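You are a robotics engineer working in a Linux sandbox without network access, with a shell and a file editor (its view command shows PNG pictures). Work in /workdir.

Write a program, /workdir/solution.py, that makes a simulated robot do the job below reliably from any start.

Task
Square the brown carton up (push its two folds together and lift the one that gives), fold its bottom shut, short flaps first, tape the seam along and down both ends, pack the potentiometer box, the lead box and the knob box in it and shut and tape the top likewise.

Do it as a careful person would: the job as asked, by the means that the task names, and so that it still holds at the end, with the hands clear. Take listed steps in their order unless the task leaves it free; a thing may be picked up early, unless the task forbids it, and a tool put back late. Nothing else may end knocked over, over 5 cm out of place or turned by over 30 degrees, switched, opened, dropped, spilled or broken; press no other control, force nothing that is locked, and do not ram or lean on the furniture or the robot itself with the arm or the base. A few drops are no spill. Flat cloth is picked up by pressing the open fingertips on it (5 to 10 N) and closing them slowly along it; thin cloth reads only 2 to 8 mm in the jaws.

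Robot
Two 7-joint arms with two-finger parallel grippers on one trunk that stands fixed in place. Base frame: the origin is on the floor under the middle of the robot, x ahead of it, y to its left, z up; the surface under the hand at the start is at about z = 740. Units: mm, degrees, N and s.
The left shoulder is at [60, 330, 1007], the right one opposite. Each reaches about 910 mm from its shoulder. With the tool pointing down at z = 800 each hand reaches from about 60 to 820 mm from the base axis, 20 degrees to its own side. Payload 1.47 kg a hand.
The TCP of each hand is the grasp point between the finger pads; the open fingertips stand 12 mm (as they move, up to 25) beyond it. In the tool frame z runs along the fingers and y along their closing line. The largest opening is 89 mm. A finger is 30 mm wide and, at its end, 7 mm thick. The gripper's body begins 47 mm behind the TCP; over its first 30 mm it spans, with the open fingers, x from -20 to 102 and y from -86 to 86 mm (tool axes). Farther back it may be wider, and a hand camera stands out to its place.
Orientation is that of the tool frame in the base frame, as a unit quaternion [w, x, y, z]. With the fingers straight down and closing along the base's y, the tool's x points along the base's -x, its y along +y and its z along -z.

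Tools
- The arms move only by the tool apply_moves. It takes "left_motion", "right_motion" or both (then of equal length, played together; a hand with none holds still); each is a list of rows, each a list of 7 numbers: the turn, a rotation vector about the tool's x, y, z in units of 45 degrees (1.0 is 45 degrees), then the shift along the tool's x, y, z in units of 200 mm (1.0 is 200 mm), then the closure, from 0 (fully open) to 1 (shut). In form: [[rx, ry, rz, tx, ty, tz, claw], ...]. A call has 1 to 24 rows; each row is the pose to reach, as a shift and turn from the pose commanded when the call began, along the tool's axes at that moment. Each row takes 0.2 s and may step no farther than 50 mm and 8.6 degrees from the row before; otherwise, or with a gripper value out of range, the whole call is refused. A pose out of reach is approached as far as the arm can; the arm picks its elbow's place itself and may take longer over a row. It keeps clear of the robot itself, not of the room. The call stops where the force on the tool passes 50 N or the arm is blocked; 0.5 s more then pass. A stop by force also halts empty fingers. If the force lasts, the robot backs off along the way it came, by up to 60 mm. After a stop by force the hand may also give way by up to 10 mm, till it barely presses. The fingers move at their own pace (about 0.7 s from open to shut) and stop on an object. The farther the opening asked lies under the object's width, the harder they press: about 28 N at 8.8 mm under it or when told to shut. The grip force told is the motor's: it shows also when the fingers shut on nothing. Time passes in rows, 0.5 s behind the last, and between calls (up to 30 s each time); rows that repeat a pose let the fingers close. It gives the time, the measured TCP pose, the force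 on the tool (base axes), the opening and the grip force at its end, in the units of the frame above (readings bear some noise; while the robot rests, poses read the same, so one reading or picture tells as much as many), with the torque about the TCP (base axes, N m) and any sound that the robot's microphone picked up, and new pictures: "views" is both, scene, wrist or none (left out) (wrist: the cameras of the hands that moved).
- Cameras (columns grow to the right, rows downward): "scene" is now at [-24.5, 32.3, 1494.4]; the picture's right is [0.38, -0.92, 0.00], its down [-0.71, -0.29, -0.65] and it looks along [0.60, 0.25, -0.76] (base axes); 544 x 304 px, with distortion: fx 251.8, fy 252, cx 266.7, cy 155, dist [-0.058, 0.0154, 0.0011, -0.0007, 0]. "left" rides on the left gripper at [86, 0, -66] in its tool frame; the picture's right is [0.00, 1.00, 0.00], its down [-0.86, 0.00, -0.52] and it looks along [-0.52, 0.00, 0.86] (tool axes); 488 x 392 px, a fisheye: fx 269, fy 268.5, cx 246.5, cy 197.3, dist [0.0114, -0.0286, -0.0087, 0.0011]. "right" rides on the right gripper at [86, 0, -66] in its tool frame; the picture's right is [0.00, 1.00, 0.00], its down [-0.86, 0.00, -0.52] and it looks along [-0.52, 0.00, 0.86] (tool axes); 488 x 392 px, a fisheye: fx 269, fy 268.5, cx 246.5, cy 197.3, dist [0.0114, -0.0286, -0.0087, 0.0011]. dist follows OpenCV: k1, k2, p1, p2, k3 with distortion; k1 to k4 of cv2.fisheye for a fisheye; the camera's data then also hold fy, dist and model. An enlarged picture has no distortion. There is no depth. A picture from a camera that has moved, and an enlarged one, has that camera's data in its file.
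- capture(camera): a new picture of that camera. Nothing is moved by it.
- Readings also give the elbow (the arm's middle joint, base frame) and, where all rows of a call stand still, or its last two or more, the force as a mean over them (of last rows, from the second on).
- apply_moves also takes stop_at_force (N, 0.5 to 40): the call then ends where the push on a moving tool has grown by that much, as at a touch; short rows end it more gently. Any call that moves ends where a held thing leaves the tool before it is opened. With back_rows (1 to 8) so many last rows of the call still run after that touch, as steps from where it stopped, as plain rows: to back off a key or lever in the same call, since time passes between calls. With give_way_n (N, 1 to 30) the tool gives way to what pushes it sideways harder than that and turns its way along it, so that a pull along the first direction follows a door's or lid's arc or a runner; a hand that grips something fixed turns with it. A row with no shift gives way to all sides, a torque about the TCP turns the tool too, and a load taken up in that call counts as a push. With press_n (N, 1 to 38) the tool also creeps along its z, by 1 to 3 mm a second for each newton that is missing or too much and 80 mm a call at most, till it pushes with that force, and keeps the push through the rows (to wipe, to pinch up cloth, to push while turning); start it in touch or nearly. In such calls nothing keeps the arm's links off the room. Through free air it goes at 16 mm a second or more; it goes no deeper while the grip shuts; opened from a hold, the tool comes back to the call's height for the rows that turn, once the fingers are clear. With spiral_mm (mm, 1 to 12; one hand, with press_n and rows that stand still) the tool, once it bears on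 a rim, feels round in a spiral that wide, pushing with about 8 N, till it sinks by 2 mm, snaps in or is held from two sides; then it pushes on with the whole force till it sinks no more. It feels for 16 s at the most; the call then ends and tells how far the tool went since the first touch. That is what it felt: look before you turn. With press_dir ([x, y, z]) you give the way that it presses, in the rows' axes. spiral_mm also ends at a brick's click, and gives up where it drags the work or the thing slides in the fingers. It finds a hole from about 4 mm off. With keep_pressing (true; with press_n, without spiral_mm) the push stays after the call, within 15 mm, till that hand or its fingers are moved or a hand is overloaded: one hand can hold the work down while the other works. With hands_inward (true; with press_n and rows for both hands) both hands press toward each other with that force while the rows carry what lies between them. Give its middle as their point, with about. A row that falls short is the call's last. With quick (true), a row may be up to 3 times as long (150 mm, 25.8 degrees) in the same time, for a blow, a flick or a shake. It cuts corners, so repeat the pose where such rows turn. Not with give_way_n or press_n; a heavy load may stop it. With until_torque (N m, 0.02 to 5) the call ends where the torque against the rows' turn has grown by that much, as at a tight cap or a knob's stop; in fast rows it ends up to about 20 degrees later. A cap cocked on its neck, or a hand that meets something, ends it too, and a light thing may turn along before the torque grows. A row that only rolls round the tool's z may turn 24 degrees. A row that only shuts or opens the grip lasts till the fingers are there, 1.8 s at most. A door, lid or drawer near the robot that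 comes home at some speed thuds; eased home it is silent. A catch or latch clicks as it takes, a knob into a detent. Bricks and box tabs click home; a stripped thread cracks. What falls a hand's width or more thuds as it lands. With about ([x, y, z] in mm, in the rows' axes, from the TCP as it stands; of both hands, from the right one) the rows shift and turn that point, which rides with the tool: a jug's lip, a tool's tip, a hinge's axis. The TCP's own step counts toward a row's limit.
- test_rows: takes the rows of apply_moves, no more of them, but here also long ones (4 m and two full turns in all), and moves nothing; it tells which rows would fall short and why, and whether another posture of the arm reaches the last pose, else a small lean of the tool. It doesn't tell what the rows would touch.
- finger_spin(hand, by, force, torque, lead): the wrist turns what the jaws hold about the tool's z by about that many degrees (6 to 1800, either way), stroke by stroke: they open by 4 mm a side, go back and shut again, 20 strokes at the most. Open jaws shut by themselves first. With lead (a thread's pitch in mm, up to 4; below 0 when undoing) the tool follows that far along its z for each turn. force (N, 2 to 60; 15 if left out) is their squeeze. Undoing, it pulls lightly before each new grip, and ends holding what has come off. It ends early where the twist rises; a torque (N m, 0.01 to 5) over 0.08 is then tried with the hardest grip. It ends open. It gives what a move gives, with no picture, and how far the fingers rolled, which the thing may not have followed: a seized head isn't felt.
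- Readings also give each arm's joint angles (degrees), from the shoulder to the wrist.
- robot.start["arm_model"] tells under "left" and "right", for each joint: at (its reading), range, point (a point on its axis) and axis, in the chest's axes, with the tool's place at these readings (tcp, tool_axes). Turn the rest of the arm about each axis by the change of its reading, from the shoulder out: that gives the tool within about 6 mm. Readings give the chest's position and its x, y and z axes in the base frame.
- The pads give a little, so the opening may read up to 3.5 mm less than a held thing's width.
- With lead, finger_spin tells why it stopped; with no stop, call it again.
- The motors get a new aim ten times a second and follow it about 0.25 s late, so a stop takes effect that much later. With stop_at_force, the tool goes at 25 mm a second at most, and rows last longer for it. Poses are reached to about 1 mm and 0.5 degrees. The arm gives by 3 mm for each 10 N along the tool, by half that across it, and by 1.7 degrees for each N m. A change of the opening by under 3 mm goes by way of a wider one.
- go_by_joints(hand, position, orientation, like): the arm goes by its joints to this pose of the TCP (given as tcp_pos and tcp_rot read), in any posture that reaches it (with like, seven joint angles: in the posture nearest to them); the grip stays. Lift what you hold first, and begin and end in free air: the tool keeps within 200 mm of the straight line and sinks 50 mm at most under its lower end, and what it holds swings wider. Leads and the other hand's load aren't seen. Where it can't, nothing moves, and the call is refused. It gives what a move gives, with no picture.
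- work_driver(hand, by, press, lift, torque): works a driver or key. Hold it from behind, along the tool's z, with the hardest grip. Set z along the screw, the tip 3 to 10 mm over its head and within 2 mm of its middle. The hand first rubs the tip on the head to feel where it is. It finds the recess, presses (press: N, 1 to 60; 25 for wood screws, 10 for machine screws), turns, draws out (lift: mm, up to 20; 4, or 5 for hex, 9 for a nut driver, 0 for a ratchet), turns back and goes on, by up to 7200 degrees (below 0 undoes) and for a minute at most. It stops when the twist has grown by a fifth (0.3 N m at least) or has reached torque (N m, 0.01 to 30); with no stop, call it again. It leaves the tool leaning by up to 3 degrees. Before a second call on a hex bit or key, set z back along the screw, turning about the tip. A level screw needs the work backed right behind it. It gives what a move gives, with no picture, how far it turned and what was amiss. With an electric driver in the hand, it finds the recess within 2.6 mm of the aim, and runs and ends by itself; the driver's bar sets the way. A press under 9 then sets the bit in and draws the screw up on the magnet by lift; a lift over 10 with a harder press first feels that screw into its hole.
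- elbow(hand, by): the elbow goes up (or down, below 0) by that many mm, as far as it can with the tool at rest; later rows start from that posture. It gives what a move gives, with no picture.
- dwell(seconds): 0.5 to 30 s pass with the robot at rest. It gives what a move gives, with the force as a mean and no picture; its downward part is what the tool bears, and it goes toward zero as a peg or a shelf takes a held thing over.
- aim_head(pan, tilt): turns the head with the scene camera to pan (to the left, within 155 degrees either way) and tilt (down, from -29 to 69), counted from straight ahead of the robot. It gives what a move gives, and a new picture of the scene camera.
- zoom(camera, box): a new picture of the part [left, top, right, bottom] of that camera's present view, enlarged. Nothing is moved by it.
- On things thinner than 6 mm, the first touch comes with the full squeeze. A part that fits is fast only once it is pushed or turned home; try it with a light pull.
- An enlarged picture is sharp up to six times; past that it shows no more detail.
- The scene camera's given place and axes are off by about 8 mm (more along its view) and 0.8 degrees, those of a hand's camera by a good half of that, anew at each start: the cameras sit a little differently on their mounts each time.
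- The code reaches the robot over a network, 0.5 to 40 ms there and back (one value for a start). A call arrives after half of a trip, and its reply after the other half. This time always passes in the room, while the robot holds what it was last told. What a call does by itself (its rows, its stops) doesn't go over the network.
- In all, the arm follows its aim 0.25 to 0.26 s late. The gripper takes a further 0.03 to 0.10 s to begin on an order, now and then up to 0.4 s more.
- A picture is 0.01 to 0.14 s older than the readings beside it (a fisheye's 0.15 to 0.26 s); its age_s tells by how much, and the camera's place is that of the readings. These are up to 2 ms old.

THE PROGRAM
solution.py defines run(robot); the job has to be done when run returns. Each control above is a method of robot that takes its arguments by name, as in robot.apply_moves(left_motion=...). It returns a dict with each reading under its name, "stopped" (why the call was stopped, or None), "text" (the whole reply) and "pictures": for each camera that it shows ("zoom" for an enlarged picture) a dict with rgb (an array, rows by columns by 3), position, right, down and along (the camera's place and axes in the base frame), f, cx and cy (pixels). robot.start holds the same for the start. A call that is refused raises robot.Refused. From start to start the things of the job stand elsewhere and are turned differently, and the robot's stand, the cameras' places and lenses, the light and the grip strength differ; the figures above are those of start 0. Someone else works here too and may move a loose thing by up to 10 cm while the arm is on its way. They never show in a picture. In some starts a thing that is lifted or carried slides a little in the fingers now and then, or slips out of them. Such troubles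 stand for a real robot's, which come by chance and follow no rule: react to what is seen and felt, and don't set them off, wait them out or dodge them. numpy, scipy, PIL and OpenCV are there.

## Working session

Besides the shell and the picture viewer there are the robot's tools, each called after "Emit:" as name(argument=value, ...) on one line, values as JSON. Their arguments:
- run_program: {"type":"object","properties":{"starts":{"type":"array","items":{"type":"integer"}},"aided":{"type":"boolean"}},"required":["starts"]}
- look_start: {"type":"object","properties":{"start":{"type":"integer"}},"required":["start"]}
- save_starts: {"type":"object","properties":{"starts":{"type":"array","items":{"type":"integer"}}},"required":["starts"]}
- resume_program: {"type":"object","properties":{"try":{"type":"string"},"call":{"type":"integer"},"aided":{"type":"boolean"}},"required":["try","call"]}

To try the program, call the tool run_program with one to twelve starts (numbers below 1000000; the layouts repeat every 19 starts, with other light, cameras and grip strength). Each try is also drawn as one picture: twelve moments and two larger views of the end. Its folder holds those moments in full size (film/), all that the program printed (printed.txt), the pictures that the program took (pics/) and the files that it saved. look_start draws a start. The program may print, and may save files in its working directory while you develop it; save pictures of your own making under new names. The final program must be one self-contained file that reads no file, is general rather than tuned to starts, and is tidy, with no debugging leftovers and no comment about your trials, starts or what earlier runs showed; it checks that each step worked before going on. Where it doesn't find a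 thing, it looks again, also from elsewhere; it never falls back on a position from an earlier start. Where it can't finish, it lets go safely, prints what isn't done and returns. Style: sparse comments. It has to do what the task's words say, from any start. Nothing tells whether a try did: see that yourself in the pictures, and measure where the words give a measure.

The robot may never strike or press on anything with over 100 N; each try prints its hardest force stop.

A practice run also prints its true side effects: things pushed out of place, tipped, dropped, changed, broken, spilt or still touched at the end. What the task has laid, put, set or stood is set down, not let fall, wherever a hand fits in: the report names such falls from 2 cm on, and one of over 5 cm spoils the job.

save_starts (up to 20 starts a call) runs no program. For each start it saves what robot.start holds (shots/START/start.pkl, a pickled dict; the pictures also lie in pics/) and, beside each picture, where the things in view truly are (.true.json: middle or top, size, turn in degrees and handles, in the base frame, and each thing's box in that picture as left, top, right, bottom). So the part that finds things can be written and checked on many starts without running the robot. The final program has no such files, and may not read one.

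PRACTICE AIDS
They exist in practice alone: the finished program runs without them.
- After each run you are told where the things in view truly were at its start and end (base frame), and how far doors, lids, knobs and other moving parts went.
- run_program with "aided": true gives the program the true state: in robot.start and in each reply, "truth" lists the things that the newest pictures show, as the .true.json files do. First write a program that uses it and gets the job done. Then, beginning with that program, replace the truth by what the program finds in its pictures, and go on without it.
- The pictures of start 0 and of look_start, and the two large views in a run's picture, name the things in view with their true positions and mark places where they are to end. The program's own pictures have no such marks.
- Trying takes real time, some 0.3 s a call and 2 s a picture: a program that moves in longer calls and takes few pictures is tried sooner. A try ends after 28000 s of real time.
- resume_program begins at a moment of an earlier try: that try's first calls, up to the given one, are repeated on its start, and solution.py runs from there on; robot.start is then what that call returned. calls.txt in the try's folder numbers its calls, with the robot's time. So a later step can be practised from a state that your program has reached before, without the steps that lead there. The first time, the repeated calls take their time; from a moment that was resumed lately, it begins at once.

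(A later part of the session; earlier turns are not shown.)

Emit:
run_program(starts=[3,5,8,11,14,15,16,17,18,9,13,2], aided=true)

```text
start 3: the program ran to its end; ended at 1050 s after 1279 calls; force stops 0; side effects: none; picture: runs/059_start3/film.png
truly, at the start (base frame, mm): brown carton middle [418.0, 37.0, 742.0], turned -90.0 degrees; potentiometer box middle [280.0, 212.0, 760.0], turned 80.0 degrees; brown carton inside top [373.0, 37.0, 818.0], turned -90.0 degrees; lead box middle [473.0, 255.0, 760.0], turned 47.0 degrees; knob box middle [639.0, 287.0, 760.0], turned -114.0 degrees; brown carton left top flap middle [503.0, 73.0, 748.0], turned to 0.0 degrees (shut 90.0, open 0.0); brown carton front top flap middle [507.0, 37.0, 742.0], turned to 0.0 degrees (shut 90.0, open 0.0); brown carton left wall middle [418.0, 73.0, 748.0], turned to 2.0 degrees (shut 90.0, open 0.0); brown carton back top flap middle [507.0, -113.0, 751.0], turned to 0.0 degrees (shut 90.0, open 0.0); brown carton back wall middle [418.0, -112.0, 751.0], turned to 178.0 degrees (shut 90.0, open 0.0); brown carton left bottom flap middle [333.0, 73.0, 748.0], turned to 0.0 degrees (shut 90.0, open 0.0); brown carton front bottom flap middle [329.0, 37.0, 742.0], turned to 0.0 degrees (shut 90.0, open 0.0); brown carton back bottom flap middle [329.0, -112.0, 751.0], turned to 0.0 degrees (shut 90.0, open 0.0); carton leaflet middle [797.0, -38.0, 873.0], turned -90.0 degrees; red tape gun middle [447.0, -374.0, 769.0], turned 10.0 degrees
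truly, at the end (base frame, mm): brown carton middle [518.0, -48.0, 792.0], turned -178.0 degrees; knob box middle [514.0, 33.0, 806.0], turned -86.0 degrees; brown carton back top flap middle [508.0, 79.0, 871.0], turned to 43.2 degrees (shut 90.0, open 0.0); brown carton front top flap middle [517.0, -20.0, 868.0], turned to 48.9 degrees (shut 90.0, open 0.0)
truly, parts that move: brown carton left top flap turns from 90 (shut) to 0 (open) degrees: 0 at the start, 0 to 104.1 on the way, 88.7 at the end; brown carton front top flap turns from 90 (shut) to 0 (open) degrees: 0 at the start, -70 to 84.4 on the way, 48.9 at the end; brown carton left wall turns from 90 (shut) to 0 (open) degrees: 2 at the start, 2 to 135 on the way, 87.4 at the end; brown carton back top flap turns from 90 (shut) to 0 (open) degrees: 0 at the start, -71.3 to 88.5 on the way, 43.2 at the end; brown carton back wall turns from 90 (shut) to 0 (open) degrees: 178 at the start, 45 to 178 on the way, 92.6 at the end; brown carton left bottom flap turns from 90 (shut) to 0 (open) degrees: 0 at the start, 0 to 164.7 on the way, 89.7 at the end; brown carton front bottom flap turns from 90 (shut) to 0 (open) degrees: 0 at the start, 0 to 90.4 on the way, 90 at the end; brown carton back bottom flap turns from 90 (shut) to 0 (open) degrees: 0 at the start, 0 to 90.6 on the way, 90 at the end
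Trouble: a move was stopped: stopped in row 11 (right hand): the held thing left the tool; the commanded pose is now the measured one
Trouble: the tape gun can't be seen
Trouble: the tape gun can't be seen
Trouble: the tape gun can't be seen
Trouble: the tape gun can't be seen
Trouble: the tape gun can't be seen
Trouble: the tape gun can't be seen
Trouble: the tape gun can't be seen
FAILED ['File "solution.py", line 775, in attempt', 'File "solution.py", line 769, in attempt', 'File "solution.py", line 1160, in tidy_gun', 'File "s

start 5: the program ran to its end; ended at 517 s after 1077 calls; force stops 1, the hardest at 62 N; side effects: none; picture: runs/059_start5/film.png
truly, at the start (base frame, mm): potentiometer box middle [399.0, 385.0, 760.0], turned -99.0 degrees; brown carton inside top [513.0, 53.0, 818.0], turned -108.0 degrees; lead box middle [393.0, 209.0, 760.0], turned 16.0 degrees; knob box middle [561.0, 241.0, 760.0], turned -44.0 degrees; brown carton back bottom flap middle [424.0, -75.0, 751.0], turned to 0.0 degrees (shut 90.0, open 0.0); brown carton back wall middle [508.0, -103.0, 751.0], turned to 178.0 degrees (shut 90.0, open 0.0); brown carton back top flap middle [593.0, -131.0, 751.0], turned to 0.0 degrees (shut 90.0, open 0.0); brown carton front bottom flap middle [471.0, 67.0, 742.0], turned to 0.0 degrees (shut 90.0, open 0.0); brown carton left bottom flap middle [486.0, 99.0, 748.0], turned to 0.0 degrees (shut 90.0, open 0.0); brown carton left wall middle [567.0, 72.0, 748.0], turned to 2.0 degrees (shut 90.0, open 0.0); brown carton front top flap middle [640.0, 11.0, 742.0], turned to 0.0 degrees (shut 90.0, open 0.0); brown carton left top flap middle [647.0, 45.0, 748.0], turned to 0.0 degrees (shut 90.0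, open 0.0); red tape gun middle [487.0, -413.0, 769.0], turned 10.0 degrees; carton leaflet middle [841.0, -24.0, 873.0], turned -85.0 degrees
truly, at the end (base frame, mm): brown carton middle [508.0, -44.0, 866.0], turned 0.0 degrees; potentiometer box middle [399.0, 385.0, 760.0], turned -99.0 degrees; brown carton inside top [508.0, 33.0, 911.0], turned 0.0 degrees; lead box middle [393.0, 209.0, 760.0], turned 16.0 degrees; knob box middle [561.0, 241.0, 760.0], turned -44.0 degrees; brown carton back bottom flap middle [515.0, 79.0, 941.0], turned to 51.9 degrees (shut 90.0, open 0.0); brown carton front bottom flap middle [508.0, -14.0, 941.0], turned to 51.6 degrees (shut 90.0, open 0.0); brown carton left bottom flap middle [438.0, 31.0, 912.0], turned to 91.8 degrees (shut 90.0, open 0.0); brown carton back wall middle [515.0, 110.0, 866.0], turned to 92.6 degrees (shut 90.0, open 0.0); brown carton right bottom flap middle [586.0, 34.0, 906.0], turned to 100.5 degrees (shut 90.0, open 0.0); brown carton left wall middle [400.0, 33.0, 866.0], turned to 87.4 degrees (shut 90.0, open 0.0)
truly, parts that move: brown carton back bottom flap turns from 90 (shut) to 0 (open) degrees: 0 at the start, 0 to 89.1 on the way, 51.9 at the end; brown carton back wall turns from 90 (shut) to 0 (open) degrees: 178 at the start, 45 to 178 on the way, 92.6 at the end; brown carton back top flap turns from 90 (shut) to 0 (open) degrees: 0 at the start, 0 to 3.5 on the way, 1.2 at the end; brown carton front bottom flap turns from 90 (shut) to 0 (open) degrees: 0 at the start, 0 to 88.6 on the way, 51.6 at the end; brown carton left bottom flap turns from 90 (shut) to 0 (open) degrees: 0 at the start, 0 to 158.9 on the way, 91.8 at the end; brown carton left wall turns from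 90 (shut) to 0 (open) degrees: 2 at the start, 2 to 135 on the way, 87.4 at the end; brown carton front top flap turns from 90 (shut) to 0 (open) degrees: 0 at the start, -1.2 to 0.5 on the way, 0.5 at the end; brown carton left top flap turns from 90 (shut) to 0 (open) degrees: 0 at the start, 0 to 0 on the way, -0 at the end
Trouble: a move was stopped: stopped in row 17 (right hand): the force on the tool passed its limit at 62 N (the readings are from after the stop); th
Trouble: the tape gun can't be seen
Trouble: the tape gun can't be seen
Trouble: the tape gun can't be seen
Trouble: the tape gun can't be seen
Trouble: the tape gun can't be seen
Trouble: the tape gun can't be seen
FAILED ['File "solution.py", line 775, in attempt', 'File "solution.py", line 769, in attempt', 'File "solution.py", line 1160, in tidy_gun', 'File "s

start 8: the program ran to its end; ended at 406 s after 981 calls; force stops 0; side effects: none; picture: runs/059_start8/film.png
truly, at the start (base frame, mm): brown carton middle [392.0, 52.0, 742.0], turned -72.0 degrees; potentiometer box middle [388.0, 383.0, 760.0], turned 42.0 degrees; brown carton inside top [349.0, 38.0, 818.0], turned -72.0 degrees; lead box middle [534.0, 306.0, 760.0], turned -93.0 degrees; knob box middle [662.0, 289.0, 760.0], turned -143.0 degrees; brown carton front top flap middle [476.0, 79.0, 742.0], turned to 0.0 degrees (shut 90.0, open 0.0); brown carton left top flap middle [462.0, 111.0, 748.0], turned to 0.0 degrees (shut 90.0, open 0.0); brown carton left wall middle [381.0, 85.0, 748.0], turned to 2.0 degrees (shut 90.0, open 0.0); brown carton back top flap middle [522.0, -63.0, 751.0], turned to 0.0 degrees (shut 90.0, open 0.0); brown carton back wall middle [437.0, -91.0, 751.0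], turned to 178.0 degrees (shut 90.0, open 0.0); brown carton left bottom flap middle [300.0, 59.0, 748.0], turned to 0.0 degrees (shut 90.0, open 0.0); brown carton front bottom flap middle [307.0, 25.0, 742.0], turned to 0.0 degrees (shut 90.0, open 0.0); brown carton back bottom flap middle [353.0, -118.0, 751.0], turned to 0.0 degrees (shut 90.0, open 0.0); carton leaflet middle [816.0, -5.0, 873.0], turned -81.0 degrees; red tape gun middle [505.0, -340.0, 769.0], turned -9.0 degrees
truly, at the end (base frame, mm): brown carton middle [510.0, -44.0, 866.0], turned -1.0 degrees; potentiometer box middle [388.0, 383.0, 760.0], turned 42.0 degrees; brown carton inside top [511.0, 33.0, 911.0], turned -1.0 degrees; lead box middle [534.0, 306.0, 760.0], turned -93.0 degrees; knob box middle [662.0, 289.0, 760.0], turned -143.0 degrees; brown carton back bottom flap middle [518.0, 84.0, 945.0], turned to 42.3 degrees (shut 90.0, open 0.0); brown carton front bottom flap middle [510.0, -17.0, 944.0], turned to 44.6 degrees (shut 90.0, open 0.0); brown carton left bottom flap middle [440.0, 32.0, 911.0], turned to 93.8 degrees (shut 90.0, open 0.0); brown carton back wall middle [518.0, 109.0, 866.0], turned to 92.5 degrees (shut 90.0, open 0.0); brown carton right bottom flap middle [588.0, 33.0, 906.0], turned to 100.9 degrees (shut 90.0, open 0.0); brown carton left wall middle [402.0, 34.0, 866.0], turned to 87.5 degrees (shut 90.0, open 0.0)
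truly, parts that move: brown carton front top flap turns from 90 (shut) to 0 (open) degrees: 0 at the start, -0.6 to 0.6 on the way, 0.5 at the end; brown carton left top flap turns from 90 (shut) to 0 (open) degrees: 0 at the start, 0 to 0 on the way, -0 at the end; brown carton left wall turns from 90 (shut) to 0 (open) degrees: 2 at the start, 2 to 135 on the way, 87.5 at the end; brown carton back top flap turns from 90 (shut) to 0 (open) degrees: 0 at the start, 0 to 1.2 on the way, 0.4 at the end; brown carton back wall turns from 90 (shut) to 0 (open) degrees: 178 at the start, 45 to 178 on the way, 92.5 at the end; brown carton left bottom flap turns from 90 (shut) to 0 (open) degrees: 0 at the start, 0 to 162.1 on the way, 93.8 at the end; brown carton front bottom flap turns from 90 (shut) to 0 (open) degrees: 0 at the start, 0 to 90 on the way, 44.6 at the end; brown carton back bottom flap turns from 90 (shut) to 0 (open) degrees: 0 at the start, 0 to 86 on the way, 42.3 at the end
The tape gun slipped.
Trouble: the tape gun can't be seen
Trouble: the tape gun can't be seen
Trouble: the tape gun can't be seen
Trouble: the tape gun can't be seen
Trouble: the tape gun can't be seen
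Trouble: the tape gun can't be seen
Trouble: the tape gun can't be seen
FAILED ['File "solution.py", line 775, in attempt', 'File "solution.py", line 769, in attempt', 'File "solution.py", line 1160, in tidy_gun', 'File "s

start 11: the program ran to its end; ended at 309 s after 355 calls; force stops 0; side effects: none; picture: runs/059_start11/film.png
truly, at the start (base frame, mm): potentiometer box middle [377.0, 364.0, 760.0], turned 142.0 degrees; brown carton inside top [468.0, 68.0, 818.0], turned -120.0 degrees; lead box middle [531.0, 295.0, 760.0], turned -89.0 degrees; knob box middle [639.0, 256.0, 760.0], turned 141.0 degrees; brown carton back wall middle [431.0, -84.0, 751.0], turned to 178.0 degrees (shut 90.0, open 0.0); brown carton back top flap middle [508.0, -129.0, 751.0], turned to 0.0 degrees (shut 90.0, open 0.0); brown carton back bottom flap middle [354.0, -40.0, 751.0], turned to 0.0 degrees (shut 90.0, open 0.0); brown carton front top flap middle [583.0, 0.0, 742.0], turned to 0.0 degrees (shut 90.0, open 0.0); brown carton left wall middle [524.0, 75.0, 748.0], turned to 2.0 degrees (shut 90.0, open 0.0); brown carton front bottom flap middle [430.0, 90.0, 742.0], turned to 0.0 degrees (shut 90.0, open 0.0); brown carton left top flap middle [597.0, 33.0, 748.0], turned to 0.0 degrees (shut 90.0, open 0.0); brown carton left bottom flap middle [451.0, 118.0, 748.0], turned to 0.0 degrees (shut 90.0, open 0.0); carton leaflet middle [808.0, -40.0, 873.0], turned -99.0 degrees; red tape gun middle [571.0, -369.0, 769.0], turned 0.0 degrees
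truly, at the end (base frame, mm): brown carton middle [508.0, -45.0, 866.0], turned 0.0 degrees; potentiometer box middle [377.0, 364.0, 760.0], turned 142.0 degrees; brown carton inside top [508.0, 32.0, 911.0], turned 0.0 degrees; lead box middle [531.0, 295.0, 760.0], turned -89.0 degrees; knob box middle [639.0, 256.0, 760.0], turned 141.0 degrees; brown carton back bottom flap middle [515.0, 78.0, 940.0], turned to 52.7 degrees (shut 90.0, open 0.0); brown carton front bottom flap middle [508.0, -15.0, 941.0], turned to 52.0 degrees (shut 90.0, open 0.0); brown carton left bottom flap middle [438.0, 31.0, 912.0], turned to 92.2 degrees (shut 90.0, open 0.0); brown carton back wall middle [515.0, 109.0, 866.0], turned to 92.6 degrees (shut 90.0, open 0.0); brown carton right bottom flap middle [586.0, 33.0, 906.0], turned to 100.3 degrees (shut 90.0, open 0.0); brown carton left wall middle [400.0, 33.0, 866.0], turned to 87.4 degrees (shut 90.0, open 0.0)
truly, parts that move: brown carton back wall turns from 90 (shut) to 0 (open) degrees: 178 at the start, 45 to 178 on the way, 92.6 at the end; brown carton back top flap turns from 90 (shut) to 0 (open) degrees: 0 at the start, -0.7 to 0.9 on the way, 0.6 at the end; brown carton back bottom flap turns from 90 (shut) to 0 (open) degrees: 0 at the start, 0 to 90.2 on the way, 52.7 at the end; brown carton front top flap turns from 90 (shut) to 0 (open) degrees: 0 at the start, -0.2 to 1.6 on the way, 0.6 at the end; brown carton left wall turns from 90 (shut) to 0 (open) degrees: 2 at the start, 2 to 135 on the way, 87.4 at the end; brown carton front bottom flap turns from 90 (shut) to 0 (open) degrees: 0 at the start, 0 to 89 on the way, 52 at the end; brown carton left top flap turns from 90 (shut) to 0 (open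) degrees: 0 at the start, 0 to 0 on the way, 0 at the end; brown carton left bottom flap turns from 90 (shut) to 0 (open) degrees: 0 at the start, 0 to 159.5 on the way, 92.2 at the end
Trouble: the tape gun lies out of reach
Trouble: the tape gun lies out of reach
Trouble: the tape gun lies out of reach
Trouble: the tape gun lies out of reach
Trouble: the tape gun lies out of reach
Trouble: the tape gun lies out of reach
Trouble: the tape gun lies out of reach
Trouble: the tape gun lies out of reach
FAILED ['File "solution.py", line 769, in attempt', 'File "solution.py", line 1177, in tidy_gun', 'File "solution.py", line 1218, in drag_gun', 'File

start 14: the program ran to its end; ended at 411 s after 417 calls; force stops 0; side effects: none; picture: runs/059_start14/film.png
truly, at the start (base frame, mm): brown carton middle [382.0, 128.0, 742.0], turned -98.0 degrees; potentiometer box middle [325.0, 390.0, 760.0], turned 173.0 degrees; brown carton inside top [338.0, 134.0, 818.0], turned -98.0 degrees; lead box middle [537.0, 288.0, 760.0], turned -113.0 degrees; knob box middle [616.0, 444.0, 760.0], turned 120.0 degrees; brown carton back top flap middle [449.0, -33.0, 751.0], turned to 0.0 degrees (shut 90.0, open 0.0); brown carton front top flap middle [470.0, 115.0, 742.0], turned to 0.0 degrees (shut 90.0, open 0.0); brown carton left top flap middle [471.0, 150.0, 748.0], turned to 0.0 degrees (shut 90.0, open 0.0); brown carton back wall middle [361.0, -21.0, 751.0], turned to 178.0 degrees (shut 90.0, open 0.0); brown carton left wall middle [387.0, 163.0, 748.0], turned to 2.0 degrees (shut 90.0, open 0.0); brown carton back bottom flap middle [273.0, -8.0, 751.0], turned to 0.0 degrees (shut 90.0, open 0.0); brown carton front bottom flap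 middle [294.0, 140.0, 742.0], turned to 0.0 degrees (shut 90.0, open 0.0); brown carton left bottom flap middle [303.0, 175.0, 748.0], turned to 0.0 degrees (shut 90.0, open 0.0); carton leaflet middle [779.0, 100.0, 873.0], turned -99.0 degrees
truly, at the end (base frame, mm): brown carton middle [484.0, -36.0, 866.0], turned -1.0 degrees; potentiometer box middle [325.0, 390.0, 760.0], turned 173.0 degrees; brown carton inside top [486.0, 40.0, 911.0], turned -1.0 degrees; lead box middle [538.0, 298.0, 760.0], turned -112.0 degrees; knob box middle [616.0, 444.0, 760.0], turned 120.0 degrees; brown carton back bottom flap middle [493.0, 87.0, 940.0], turned to 52.6 degrees (shut 90.0, open 0.0); brown carton front bottom flap middle [485.0, -6.0, 941.0], turned to 52.2 degrees (shut 90.0, open 0.0); brown carton left bottom flap middle [415.0, 40.0, 912.0], turned to 92.5 degrees (shut 90.0, open 0.0); brown carton back wall middle [494.0, 117.0, 866.0], turned to 92.6 degrees (shut 90.0, open 0.0); brown carton right bottom flap middle [563.0, 40.0, 906.0], turned to 100.6 degrees (shut 90.0, open 0.0); brown carton left wall middle [377.0, 43.0, 866.0], turned to 87.4 degrees (shut 90.0, open 0.0)
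truly, parts that move: brown carton back top flap turns from 90 (shut) to 0 (open) degrees: 0 at the start, -0.5 to 0.4 on the way, 0.3 at the end; brown carton front top flap turns from 90 (shut) to 0 (open) degrees: 0 at the start, -0.7 to 0.9 on the way, 0.9 at the end; brown carton left top flap turns from 90 (shut) to 0 (open) degrees: 0 at the start, 0 to 0 on the way, -0 at the end; brown carton back wall turns from 90 (shut) to 0 (open) degrees: 178 at the start, 45 to 178 on the way, 92.6 at the end; brown carton left wall turns from 90 (shut) to 0 (open) degrees: 2 at the start, 2 to 135 on the way, 87.4 at the end; brown carton back bottom flap turns from 90 (shut) to 0 (open) degrees: 0 at the start, 0 to 89.8 on the way, 52.6 at the end; brown carton front bottom flap turns from 90 (shut) to 0 (open) degrees: 0 at the start, 0 to 89.1 on the way, 52.2 at the end; brown carton left bottom flap turns from 90 (shut) to 0 (open) degrees: 0 at the start, 0 to 160 on the way, 92.5 at the end
Trouble: the right hand can't reach its work
Trouble: the right hand can't reach its work
Trouble: the right hand can't reach its work
Trouble: the right hand can't reach its work
Trouble: the right hand can't reach its work
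Trouble: the right hand can't reach its work
Trouble: the right hand can't reach its work
Trouble: the right hand can't reach its work
FAILED ['File "solution.py", line 769, in attempt', 'File "solution.py", line 1175, in tidy_gun', 'File "solution.py", line 1243, in right_gun', 'File

start 15: the program ran to its end; ended at 420 s after 906 calls; force stops 0; side effects: tape gun on the floor; picture: runs/059_start15/film.png
truly, at the start (base frame, mm): brown carton middle [442.0, -21.0, 742.0], turned -106.0 degrees; potentiometer box middle [440.0, 246.0, 760.0], turned 152.0 degrees; brown carton inside top [399.0, -9.0, 818.0], turned -106.0 degrees; lead box middle [659.0, 374.0, 760.0], turned 166.0 degrees; knob box middle [675.0, 253.0, 760.0], turned 17.0 degrees; brown carton left wall middle [452.0, 12.0, 748.0], turned to 2.0 degrees (shut 90.0, open 0.0); brown carton left top flap middle [533.0, -11.0, 748.0], turned to 0.0 degrees (shut 90.0, open 0.0); brown carton front top flap middle [527.0, -46.0, 742.0], turned to 0.0 degrees (shut 90.0, open 0.0); brown carton left bottom flap middle [370.0, 36.0, 748.0], turned to 0.0 degrees (shut 90.0, open 0.0); brown carton front bottom flap middle [356.0, 4.0, 742.0], turned to 0.0 degrees (shut 90.0, open 0.0); brown carton back wall middle [400.0, -165.0, 751.0], turned to 178.0 degrees (shut 90.0, open 0.0); brown carton back top flap middle [485.0, -190.0, 751.0], turned to 0.0 degrees (shut 90.0, open 0.0); brown carton back bottom flap middle [315.0, -140.0, 751.0], turned to 0.0 degrees (shut 90.0, open 0.0); carton leaflet middle [825.0, -30.0, 873.0], turned -78.0 degrees; red tape gun middle [527.0, -421.0, 769.0], turned 20.0 degrees
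truly, at the end (base frame, mm): brown carton middle [508.0, -42.0, 866.0], turned -1.0 degrees; potentiometer box middle [440.0, 246.0, 760.0], turned 152.0 degrees; brown carton inside top [508.0, 35.0, 911.0], turned -1.0 degrees; lead box middle [659.0, 374.0, 760.0], turned 166.0 degrees; knob box middle [675.0, 253.0, 760.0], turned 17.0 degrees; brown carton back bottom flap middle [514.0, 86.0, 945.0], turned to 43.0 degrees (shut 90.0, open 0.0); brown carton front bottom flap middle [508.0, -17.0, 946.0], turned to 40.9 degrees (shut 90.0, open 0.0); brown carton left bottom flap middle [437.0, 35.0, 913.0], turned to 89.7 degrees (shut 90.0, open 0.0); brown carton back wall middle [514.0, 112.0, 866.0], turned to 92.0 degrees (shut 90.0, open 0.0); brown carton right bottom flap middle [585.0, 36.0, 906.0], turned to 100.6 degrees (shut 90.0, open 0.0); brown carton left wall middle [399.0, 36.0, 866.0], turned to 88.0 degrees (shut 90.0, open 0.0)
truly, parts that move: brown carton left wall turns from 90 (shut) to 0 (open) degrees: 2 at the start, 2 to 135 on the way, 88 at the end; brown carton left top flap turns from 90 (shut) to 0 (open) degrees: 0 at the start, 0 to 0 on the way, -0 at the end; brown carton front top flap turns from 90 (shut) to 0 (open) degrees: 0 at the start, -0.6 to 1.6 on the way, 1 at the end; brown carton left bottom flap turns from 90 (shut) to 0 (open) degrees: 0 at the start, 0 to 155.2 on the way, 89.7 at the end; brown carton front bottom flap turns from 90 (shut) to 0 (open) degrees: 0 at the start, 0 to 83.3 on the way, 40.9 at the end; brown carton back wall turns from 90 (shut) to 0 (open) degrees: 178 at the start, 45 to 178 on the way, 92 at the end; brown carton back top flap turns from 90 (shut) to 0 (open) degrees: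 0 at the start, -0.1 to 1.4 on the way, 0.5 at the end; brown carton back bottom flap turns from 90 (shut) to 0 (open) degrees: 0 at the start, 0 to 87 on the way, 43 at the end
Trouble: the tape gun can't be seen
Trouble: the tape gun can't be seen
Trouble: the tape gun can't be seen
Trouble: the tape gun can't be seen
Trouble: the tape gun can't be seen
Trouble: the tape gun can't be seen
Trouble: the tape gun can't be seen
Trouble: the tape gun can't be seen
FAILED ['File "solution.py", line 775, in attempt', 'File "solution.py", line 769, in attempt', 'File "solution.py", line 1160, in tidy_gun', 'File "s

start 16: the program ran to its end; ended at 422 s after 388 calls; force stops 0; side effects: none; picture: runs/059_start16/film.png
truly, at the start (base frame, mm): brown carton middle [554.0, -17.0, 742.0], turned -75.0 degrees; potentiometer box middle [438.0, 361.0, 760.0], turned 174.0 degrees; brown carton inside top [511.0, -29.0, 818.0], turned -75.0 degrees; lead box middle [489.0, 243.0, 760.0], turned -81.0 degrees; knob box middle [660.0, 322.0, 760.0], turned -27.0 degrees; brown carton left wall middle [545.0, 17.0, 748.0], turned to 2.0 degrees (shut 90.0, open 0.0); brown carton left bottom flap middle [463.0, -5.0, 748.0], turned to 0.0 degrees (shut 90.0, open 0.0); brown carton front bottom flap middle [469.0, -40.0, 742.0], turned to 0.0 degrees (shut 90.0, open 0.0); brown carton left top flap middle [628.0, 38.0, 748.0], turned to 0.0 degrees (shut 90.0, open 0.0); brown carton front top flap middle [640.0, 5.0, 742.0], turned to 0.0 degrees (shut 90.0, open 0.0); brown carton back wall middle [593.0, -162.0, 751.0], turned to 178.0 degrees (shut 90.0, open 0.0); brown carton back bottom flap middle [507.0, -185.0, 751.0], turned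 to 0.0 degrees (shut 90.0, open 0.0); brown carton back top flap middle [679.0, -139.0, 751.0], turned to 0.0 degrees (shut 90.0, open 0.0)
truly, at the end (base frame, mm): brown carton middle [511.0, -42.0, 866.0], turned 1.0 degrees; potentiometer box middle [438.0, 361.0, 760.0], turned 174.0 degrees; brown carton inside top [509.0, 35.0, 911.0], turned 1.0 degrees; lead box middle [489.0, 243.0, 760.0], turned -81.0 degrees; knob box middle [660.0, 322.0, 760.0], turned -27.0 degrees; brown carton back bottom flap middle [515.0, 81.0, 940.0], turned to 53.0 degrees (shut 90.0, open 0.0); brown carton front bottom flap middle [510.0, -12.0, 940.0], turned to 52.4 degrees (shut 90.0, open 0.0); brown carton left bottom flap middle [439.0, 32.0, 912.0], turned to 91.9 degrees (shut 90.0, open 0.0); brown carton back wall middle [514.0, 112.0, 866.0], turned to 92.6 degrees (shut 90.0, open 0.0); brown carton right bottom flap middle [587.0, 38.0, 906.0], turned to 100.2 degrees (shut 90.0, open 0.0); brown carton left wall middle [401.0, 32.0, 866.0], turned to 87.4 degrees (shut 90.0, open 0.0)
truly, parts that move: brown carton left wall turns from 90 (shut) to 0 (open) degrees: 2 at the start, 2 to 135 on the way, 87.4 at the end; brown carton left bottom flap turns from 90 (shut) to 0 (open) degrees: 0 at the start, 0 to 159 on the way, 91.9 at the end; brown carton front bottom flap turns from 90 (shut) to 0 (open) degrees: 0 at the start, 0 to 89.6 on the way, 52.4 at the end; brown carton left top flap turns from 90 (shut) to 0 (open) degrees: 0 at the start, 0 to 0 on the way, -0 at the end; brown carton front top flap turns from 90 (shut) to 0 (open) degrees: 0 at the start, -1.3 to 0.7 on the way, 0.7 at the end; brown carton back wall turns from 90 (shut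) to 0 (open) degrees: 178 at the start, 45 to 178 on the way, 92.6 at the end; brown carton back bottom flap turns from 90 (shut) to 0 (open) degrees: 0 at the start, 0 to 90.5 on the way, 53 at the end; brown carton back top flap turns from 90 (shut) to 0 (open) degrees: 0 at the start, -0.6 to 0.6 on the way, 0.5 at the end
Trouble: the right hand can't reach its work
Trouble: the right hand can't reach its work
Trouble: the right hand can't reach its work
Trouble: the right hand can't reach its work
Trouble: the right hand can't reach its work
Trouble: the right hand can't reach its work
Trouble: the right hand can't reach its work
Trouble: the right hand can't reach its work
FAILED ['File "solution.py", line 769, in attempt', 'File "solution.py", line 1175, in tidy_gun', 'File "solution.py", line 1243, in right_gun', 'File

start 17: the program ran to its end; ended at 317 s after 377 calls; force stops 0; side effects: none; picture: runs/059_start17/film.png
truly, at the start (base frame, mm): brown carton middle [468.0, 87.0, 742.0], turned -90.0 degrees; potentiometer box middle [353.0, 400.0, 760.0], turned 176.0 degrees; brown carton inside top [423.0, 87.0, 818.0], turned -90.0 degrees; lead box middle [492.0, 354.0, 760.0], turned 102.0 degrees; knob box middle [649.0, 271.0, 760.0], turned 50.0 degrees; brown carton back wall middle [468.0, -62.0, 751.0], turned to 178.0 degrees (shut 90.0, open 0.0); brown carton back bottom flap middle [379.0, -62.0, 751.0], turned to 0.0 degrees (shut 90.0, open 0.0); brown carton back top flap middle [557.0, -62.0, 751.0], turned to 0.0 degrees (shut 90.0, open 0.0); brown carton left wall middle [468.0, 123.0, 748.0], turned to 2.0 degrees (shut 90.0, open 0.0); brown carton front bottom flap middle [379.0, 87.0, 742.0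], turned to 0.0 degrees (shut 90.0, open 0.0); brown carton front top flap middle [557.0, 87.0, 742.0], turned to 0.0 degrees (shut 90.0, open 0.0); brown carton left bottom flap middle [383.0, 123.0, 748.0], turned to 0.0 degrees (shut 90.0, open 0.0); brown carton left top flap middle [553.0, 123.0, 748.0], turned to 0.0 degrees (shut 90.0, open 0.0); red tape gun middle [497.0, -324.0, 769.0], turned 10.0 degrees; carton leaflet middle [847.0, 13.0, 873.0], turned -90.0 degrees
truly, at the end (base frame, mm): brown carton middle [495.0, 26.0, 866.0], turned -10.0 degrees; potentiometer box middle [353.0, 400.0, 760.0], turned 176.0 degrees; brown carton inside top [508.0, 101.0, 911.0], turned -10.0 degrees; lead box middle [492.0, 354.0, 760.0], turned 102.0 degrees; knob box middle [649.0, 271.0, 760.0], turned 50.0 degrees; brown carton back bottom flap middle [524.0, 150.0, 945.0], turned to 42.5 degrees (shut 90.0, open 0.0); brown carton left bottom flap middle [439.0, 112.0, 912.0], turned to 92.5 degrees (shut 90.0, open 0.0); brown carton front bottom flap middle [499.0, 51.0, 945.0], turned to 42.1 degrees (shut 90.0, open 0.0); brown carton back wall middle [528.0, 176.0, 866.0], turned to 92.6 degrees (shut 90.0, open 0.0); brown carton right bottom flap middle [585.0, 89.0, 906.0], turned to 100.3 degrees (shut 90.0, open 0.0); brown carton left wall middle [401.0, 120.0, 866.0], turned to 87.4 degrees (shut 90.0, open 0.0)
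truly, parts that move: brown carton back wall turns from 90 (shut) to 0 (open) degrees: 178 at the start, 45 to 178 on the way, 92.6 at the end; brown carton back bottom flap turns from 90 (shut) to 0 (open) degrees: 0 at the start, 0 to 87.2 on the way, 42.5 at the end; brown carton back top flap turns from 90 (shut) to 0 (open) degrees: 0 at the start, -0.8 to 0.7 on the way, -0.6 at the end; brown carton left wall turns from 90 (shut) to 0 (open) degrees: 2 at the start, 2 to 135 on the way, 87.4 at the end; brown carton front bottom flap turns from 90 (shut) to 0 (open) degrees: 0 at the start, 0 to 86.2 on the way, 42.1 at the end; brown carton front top flap turns from 90 (shut) to 0 (open) degrees: 0 at the start, -1 to 1.9 on the way, 0.8 at the end; brown carton left bottom flap turns from 90 (shut) to 0 (open) degrees: 0 at the start, 0 to 160.3 on the way, 92.5 at the end; brown carton left top flap turns from 90 (shut) to 0 (open) degrees: 0 at the start, 0 to 0 on the way, -0 at the end
Trouble: the tape gun lies out of reach
Trouble: the tape gun lies out of reach
Trouble: the tape gun lies out of reach
Trouble: the tape gun lies out of reach
Trouble: the tape gun lies out of reach
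Trouble: the tape gun lies out of reach
Trouble: the tape gun lies out of reach
FAILED ['File "solution.py", line 769, in attempt', 'File "solution.py", line 1177, in tidy_gun', 'File "solution.py", line 1218, in drag_gun', 'File

start 18: the program ran to its end; ended at 428 s after 645 calls; force stops 0; side effects: tape gun on the floor; picture: runs/059_start18/film.png
truly, at the start (base frame, mm): brown carton middle [576.0, 62.0, 742.0], turned -87.0 degrees; potentiometer box middle [616.0, 397.0, 760.0], turned 94.0 degrees; brown carton inside top [531.0, 60.0, 818.0], turned -87.0 degrees; lead box middle [715.0, 262.0, 760.0], turned 34.0 degrees; knob box middle [782.0, 390.0, 760.0], turned -137.0 degrees; brown carton back bottom flap middle [494.0, -92.0, 751.0], turned to 0.0 degrees (shut 90.0, open 0.0); brown carton front bottom flap middle [487.0, 57.0, 742.0], turned to 0.0 degrees (shut 90.0, open 0.0); brown carton back wall middle [583.0, -88.0, 751.0], turned to 178.0 degrees (shut 90.0, open 0.0); brown carton left bottom flap middle [489.0, 93.0, 748.0], turned to 0.0 degrees (shut 90.0, open 0.0); brown carton left wall middle [574.0, 97.0, 748.0], turned to 2.0 degrees (shut 90.0, open 0.0); brown carton back top flap middle [672.0, -83.0, 751.0], turned to 0.0 degrees (shut 90.0, open 0.0); brown carton front top flap middle [664.0, 66.0, 742.0], turned to 0.0 degrees (shut 90.0, open 0.0); brown carton left top flap middle [659.0, 101.0, 748.0], turned to 0.0 degrees (shut 90.0, open 0.0)
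truly, at the end (base frame, mm): brown carton middle [519.0, -42.0, 866.0], turned -1.0 degrees; potentiometer box middle [616.0, 397.0, 760.0], turned 94.0 degrees; brown carton inside top [521.0, 35.0, 911.0], turned -1.0 degrees; lead box middle [715.0, 262.0, 760.0], turned 34.0 degrees; knob box middle [782.0, 390.0, 760.0], turned -137.0 degrees; brown carton back bottom flap middle [529.0, 86.0, 945.0], turned to 42.5 degrees (shut 90.0, open 0.0); brown carton front bottom flap middle [520.0, -17.0, 946.0], turned to 40.8 degrees (shut 90.0, open 0.0); brown carton left bottom flap middle [450.0, 35.0, 911.0], turned to 93.4 degrees (shut 90.0, open 0.0); brown carton back wall middle [529.0, 111.0, 866.0], turned to 92.6 degrees (shut 90.0, open 0.0); brown carton right bottom flap middle [599.0, 34.0, 906.0], turned to 100.5 degrees (shut 90.0, open 0.0); brown carton left wall middle [412.0, 37.0, 866.0], turned to 87.4 degrees (shut 90.0, open 0.0)
truly, parts that move: brown carton back bottom flap turns from 90 (shut) to 0 (open) degrees: 0 at the start, 0 to 86.4 on the way, 42.5 at the end; brown carton front bottom flap turns from 90 (shut) to 0 (open) degrees: 0 at the start, 0 to 83.1 on the way, 40.8 at the end; brown carton back wall turns from 90 (shut) to 0 (open) degrees: 178 at the start, 45 to 178 on the way, 92.6 at the end; brown carton left bottom flap turns from 90 (shut) to 0 (open) degrees: 0 at the start, 0 to 161.6 on the way, 93.4 at the end; brown carton left wall turns from 90 (shut) to 0 (open) degrees: 2 at the start, 2 to 135 on the way, 87.4 at the end; brown carton back top flap turns from 90 (shut) to 0 (open) degrees: 0 at the start, -0.2 to 1 on the way, 0.7 at the end; brown carton front top flap turns from 90 (shut) to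 0 (open) degrees: 0 at the start, -1.1 to 0.8 on the way, 0.4 at the end; brown carton left top flap turns from 90 (shut) to 0 (open) degrees: 0 at the start, 0 to 0.1 on the way, 0.1 at the end
Trouble: the tape gun lies out of reach
Trouble: the tape gun lies out of reach
Trouble: the tape gun lies out of reach
Trouble: the tape gun can't be seen
Trouble: the tape gun lies out of reach
Trouble: the tape gun can't be seen
Trouble: the tape gun can't be seen
Trouble: the tape gun lies out of reach
FAILED ['File "solution.py", line 769, in attempt', 'File "solution.py", line 1171, in tidy_gun', 'File "solution.py", line 1203, in topple_gun', 'Fil

start 9: the program ran to its end; ended at 326 s after 361 calls; force stops 0; side effects: tape gun on the floor; picture: runs/059_start9/film.png
truly, at the start (base frame, mm): brown carton middle [593.0, 0.0, 742.0], turned -87.0 degrees; potentiometer box middle [491.0, 197.0, 760.0], turned -95.0 degrees; brown carton inside top [548.0, -2.0, 818.0], turned -87.0 degrees; lead box middle [598.0, 328.0, 760.0], turned -76.0 degrees; knob box middle [718.0, 244.0, 760.0], turned -130.0 degrees; brown carton back bottom flap middle [511.0, -154.0, 751.0], turned to 0.0 degrees (shut 90.0, open 0.0); brown carton front bottom flap middle [504.0, -4.0, 742.0], turned to 0.0 degrees (shut 90.0, open 0.0); brown carton left bottom flap middle [506.0, 31.0, 748.0], turned to 0.0 degrees (shut 90.0, open 0.0); brown carton back wall middle [600.0, -150.0, 751.0], turned to 178.0 degrees (shut 90.0, open 0.0); brown carton left wall middle [591.0, 35.0, 748.0], turned to 2.0 degrees (shut 90.0, open 0.0); brown carton back top flap middle [688.0, -146.0, 751.0], turned to 0.0 degrees (shut 90.0, open 0.0); brown carton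 front top flap middle [682.0, 4.0, 742.0], turned to 0.0 degrees (shut 90.0, open 0.0); brown carton left top flap middle [676.0, 39.0, 748.0], turned to 0.0 degrees (shut 90.0, open 0.0); red tape gun middle [591.0, -337.0, 769.0], turned 24.0 degrees
truly, at the end (base frame, mm): brown carton middle [517.0, -54.0, 866.0], turned 1.0 degrees; potentiometer box middle [484.0, 207.0, 760.0], turned -99.0 degrees; brown carton inside top [516.0, 23.0, 911.0], turned 1.0 degrees; lead box middle [598.0, 328.0, 760.0], turned -76.0 degrees; knob box middle [718.0, 244.0, 760.0], turned -130.0 degrees; brown carton back bottom flap middle [522.0, 74.0, 946.0], turned to 41.8 degrees (shut 90.0, open 0.0); brown carton front bottom flap middle [516.0, -28.0, 945.0], turned to 42.6 degrees (shut 90.0, open 0.0); brown carton left bottom flap middle [445.0, 21.0, 911.0], turned to 93.2 degrees (shut 90.0, open 0.0); brown carton back wall middle [522.0, 100.0, 866.0], turned to 92.6 degrees (shut 90.0, open 0.0); brown carton right bottom flap middle [594.0, 25.0, 906.0], turned to 100.7 degrees (shut 90.0, open 0.0); brown carton left wall middle [407.0, 22.0, 866.0], turned to 87.4 degrees (shut 90.0, open 0.0)
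truly, parts that move: brown carton back bottom flap turns from 90 (shut) to 0 (open) degrees: 0 at the start, 0 to 85.1 on the way, 41.8 at the end; brown carton front bottom flap turns from 90 (shut) to 0 (open) degrees: 0 at the start, 0 to 86.3 on the way, 42.6 at the end; brown carton left bottom flap turns from 90 (shut) to 0 (open) degrees: 0 at the start, 0 to 161.4 on the way, 93.2 at the end; brown carton back wall turns from 90 (shut) to 0 (open) degrees: 178 at the start, 45 to 178 on the way, 92.6 at the end; brown carton left wall turns from 90 (shut) to 0 (open) degrees: 2 at the start, 2 to 135 on the way, 87.4 at the end; brown carton back top flap turns from 90 (shut) to 0 (open) degrees: 0 at the start, -1.2 to 0.6 on the way, -0.3 at the end; brown carton front top flap turns from 90 (shut) to 0 (open) degrees: 0 at the start, -0.6 to 2.2 on the way, 1.3 at the end; brown carton left top flap turns from 90 (shut) to 0 (open) degrees: 0 at the start, 0 to 1 on the way, 1 at the end
Trouble: the tape gun lies out of reach
Trouble: the tape gun lies out of reach
Trouble: the tape gun lies out of reach
Trouble: the tape gun lies out of reach
Trouble: the tape gun lies out of reach
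Trouble: the tape gun lies out of reach
Trouble: the tape gun lies out of reach
Trouble: the tape gun lies out of reach
FAILED ['File "solution.py", line 769, in attempt', 'File "solution.py", line 1171, in tidy_gun', 'File "solution.py", line 1203, in topple_gun', 'Fil

start 13: the program ran to its end; ended at 717 s after 1381 calls; force stops 0; side effects: tape gun is still touched; picture: runs/059_start13/film.png
truly, at the start (base frame, mm): brown carton middle [524.0, 53.0, 742.0], turned -126.0 degrees; potentiometer box middle [292.0, 242.0, 760.0], turned 92.0 degrees; brown carton inside top [488.0, 79.0, 818.0], turned -126.0 degrees; lead box middle [411.0, 292.0, 760.0], turned 129.0 degrees; knob box middle [561.0, 295.0, 760.0], turned 147.0 degrees; brown carton back wall middle [437.0, -69.0, 751.0], turned to 178.0 degrees (shut 90.0, open 0.0); brown carton back bottom flap middle [365.0, -18.0, 751.0], turned to 0.0 degrees (shut 90.0, open 0.0); brown carton back top flap middle [509.0, -121.0, 751.0], turned to 0.0 degrees (shut 90.0, open 0.0); brown carton left wall middle [544.0, 81.0, 748.0], turned to 2.0 degrees (shut 90.0, open 0.0); brown carton front bottom flap middle [452.0, 104.0, 742.0], turned to 0.0 degrees (shut 90.0, open 0.0); brown carton right bottom flap middle [347.0, -49.0, 744.0], turned to -0.0 degrees (shut 90.0, open 0.0); brown carton left bottom flap middle [475.0, 131.0, 748.0], turned to 0.0 degrees (shut 90.0, open 0.0); brown carton front top flap middle [596.0, 1.0, 742.0], turned to 0.0 degrees (shut 90.0, open 0.0); brown carton left top flap middle [614.0, 32.0, 748.0], turned to 0.0 degrees (shut 90.0, open 0.0); carton leaflet middle [795.0, -32.0, 873.0], turned -96.0 degrees; red tape gun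 middle [429.0, -372.0, 769.0], turned 22.0 degrees
truly, at the end (base frame, mm): brown carton middle [510.0, -42.0, 866.0], turned 0.0 degrees; potentiometer box middle [292.0, 242.0, 760.0], turned 92.0 degrees; brown carton inside top [511.0, 34.0, 911.0], turned 0.0 degrees; lead box middle [411.0, 292.0, 760.0], turned 129.0 degrees; knob box middle [561.0, 295.0, 760.0], turned 147.0 degrees; brown carton back bottom flap middle [516.0, 85.0, 945.0], turned to 42.8 degrees (shut 90.0, open 0.0); brown carton front bottom flap middle [511.0, -17.0, 946.0], turned to 40.6 degrees (shut 90.0, open 0.0); brown carton left bottom flap middle [440.0, 34.0, 911.0], turned to 93.8 degrees (shut 90.0, open 0.0); brown carton back wall middle [516.0, 111.0, 866.0], turned to 92.0 degrees (shut 90.0, open 0.0); brown carton right bottom flap middle [588.0, 35.0, 906.0], turned to 101.0 degrees (shut 90.0, open 0.0); brown carton left wall middle [401.0, 35.0, 866.0], turned to 88.0 degrees (shut 90.0, open 0.0)
truly, parts that move: brown carton back wall turns from 90 (shut) to 0 (open) degrees: 178 at the start, 45 to 178 on the way, 92 at the end; brown carton back bottom flap turns from 90 (shut) to 0 (open) degrees: 0 at the start, 0 to 86.8 on the way, 42.8 at the end; brown carton back top flap turns from 90 (shut) to 0 (open) degrees: 0 at the start, -0.3 to 0.9 on the way, -0 at the end; brown carton left wall turns from 90 (shut) to 0 (open) degrees: 2 at the start, 2 to 135 on the way, 88 at the end; brown carton front bottom flap turns from 90 (shut) to 0 (open) degrees: 0 at the start, 0 to 83.6 on the way, 40.6 at the end; brown carton right bottom flap turns from 90 (shut) to 0 (open) degrees: -0 at the start, -0 to 172 on the way, 101 at the end; brown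 carton left bottom flap turns from 90 (shut) to 0 (open) degrees: 0 at the start, 0 to 162 on the way, 93.8 at the end; brown carton front top flap turns from 90 (shut) to 0 (open) degrees: 0 at the start, -1.1 to 0.9 on the way, 0.8 at the end
Trouble: a move was stopped: stopped in row 6 (right hand): the force on the tool changed by as much as was asked; the commanded pose now lies on the 
Trouble: the tape gun isn't back in its place
Trouble: the tape gun can't be seen
Trouble: the tape gun can't be seen
Trouble: the tape gun can't be seen
Trouble: the tape gun can't be seen
Trouble: the tape gun can't be seen
Trouble: the tape gun can't be seen
FAILED ['File "solution.py", line 775, in attempt', 'File "solution.py", line 769, in attempt', 'File "solution.py", line 1160, in tidy_gun', 'File "s

start 2: the program ran to its end; ended at 462 s after 903 calls; force stops 0; side effects: none; picture: runs/059_start2/film.png
truly, at the start (base frame, mm): brown carton middle [488.0, 153.0, 742.0], turned -86.0 degrees; potentiometer box middle [382.0, 337.0, 760.0], turned 104.0 degrees; brown carton inside top [444.0, 150.0, 818.0], turned -86.0 degrees; lead box middle [595.0, 304.0, 760.0], turned -1.0 degrees; knob box middle [603.0, 405.0, 760.0], turned 16.0 degrees; brown carton back bottom flap middle [409.0, -2.0, 751.0], turned to 0.0 degrees (shut 90.0, open 0.0); brown carton back wall middle [498.0, 4.0, 751.0], turned to 178.0 degrees (shut 90.0, open 0.0); brown carton front bottom flap middle [400.0, 147.0, 742.0], turned to 0.0 degrees (shut 90.0, open 0.0); brown carton left bottom flap middle [401.0, 183.0, 748.0], turned to 0.0 degrees (shut 90.0, open 0.0); brown carton left wall middle [486.0, 188.0, 748.0], turned to 2.0 degrees (shut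 90.0, open 0.0); brown carton back top flap middle [587.0, 10.0, 751.0], turned to 0.0 degrees (shut 90.0, open 0.0); brown carton front top flap middle [577.0, 159.0, 742.0], turned to 0.0 degrees (shut 90.0, open 0.0); brown carton left top flap middle [571.0, 194.0, 748.0], turned to 0.0 degrees (shut 90.0, open 0.0)
truly, at the end (base frame, mm): brown carton middle [513.0, -28.0, 866.0], turned 4.0 degrees; potentiometer box middle [382.0, 337.0, 760.0], turned 104.0 degrees; brown carton inside top [507.0, 49.0, 911.0], turned 4.0 degrees; lead box middle [595.0, 304.0, 760.0], turned -1.0 degrees; knob box middle [603.0, 405.0, 760.0], turned 16.0 degrees; brown carton back bottom flap middle [510.0, 95.0, 940.0], turned to 52.9 degrees (shut 90.0, open 0.0); brown carton left bottom flap middle [437.0, 42.0, 911.0], turned to 93.6 degrees (shut 90.0, open 0.0); brown carton back wall middle [508.0, 126.0, 866.0], turned to 92.6 degrees (shut 90.0, open 0.0); brown carton front bottom flap middle [510.0, 2.0, 940.0], turned to 52.8 degrees (shut 90.0, open 0.0); brown carton right bottom flap middle [584.0, 56.0, 906.0], turned to 100.2 degrees (shut 90.0, open 0.0); brown carton left wall middle [399.0, 41.0, 866.0], turned to 87.4 degrees (shut 90.0, open 0.0); brown carton right wall middle [622.0, 57.0, 866.0], turned to 87.4 degrees (shut 90.0, open 0.0)
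truly, parts that move: brown carton back bottom flap turns from 90 (shut) to 0 (open) degrees: 0 at the start, 0 to 90.4 on the way, 52.9 at the end; brown carton back wall turns from 90 (shut) to 0 (open) degrees: 178 at the start, 45 to 178 on the way, 92.6 at the end; brown carton front bottom flap turns from 90 (shut) to 0 (open) degrees: 0 at the start, 0 to 90.4 on the way, 52.8 at the end; brown carton left bottom flap turns from 90 (shut) to 0 (open) degrees: 0 at the start, 0 to 161.7 on the way, 93.6 at the end; brown carton left wall turns from 90 (shut) to 0 (open) degrees: 2 at the start, 2 to 135 on the way, 87.4 at the end; brown carton back top flap turns from 90 (shut) to 0 (open) degrees: 0 at the start, -0.3 to 2.8 on the way, 1.2 at the end; brown carton front top flap turns from 90 (shut) to 0 (open) degrees: 0 at the start, -1.3 to 0.6 on the way, 0.4 at the end; brown carton left top flap turns from 90 (shut) to 0 (open) degrees: 0 at the start, 0 to 0 on the way, -0 at the end
Trouble: a move was stopped: stopped in row 11 (right hand): the force on the tool changed by as much as was asked; the commanded pose now lies on the
Trouble: the tape gun lies out of reach
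Trouble: the tape gun lies out of reach
Trouble: the tape gun lies out of reach
Trouble: the tape gun lies out of reach
Trouble: the tape gun lies out of reach
Trouble: the tape gun lies out of reach
FAILED ['File "solution.py", line 769, in attempt', 'File "solution.py", line 1171, in tidy_gun', 'File "solution.py", line 1203, in topple_gun', 'Fil
```

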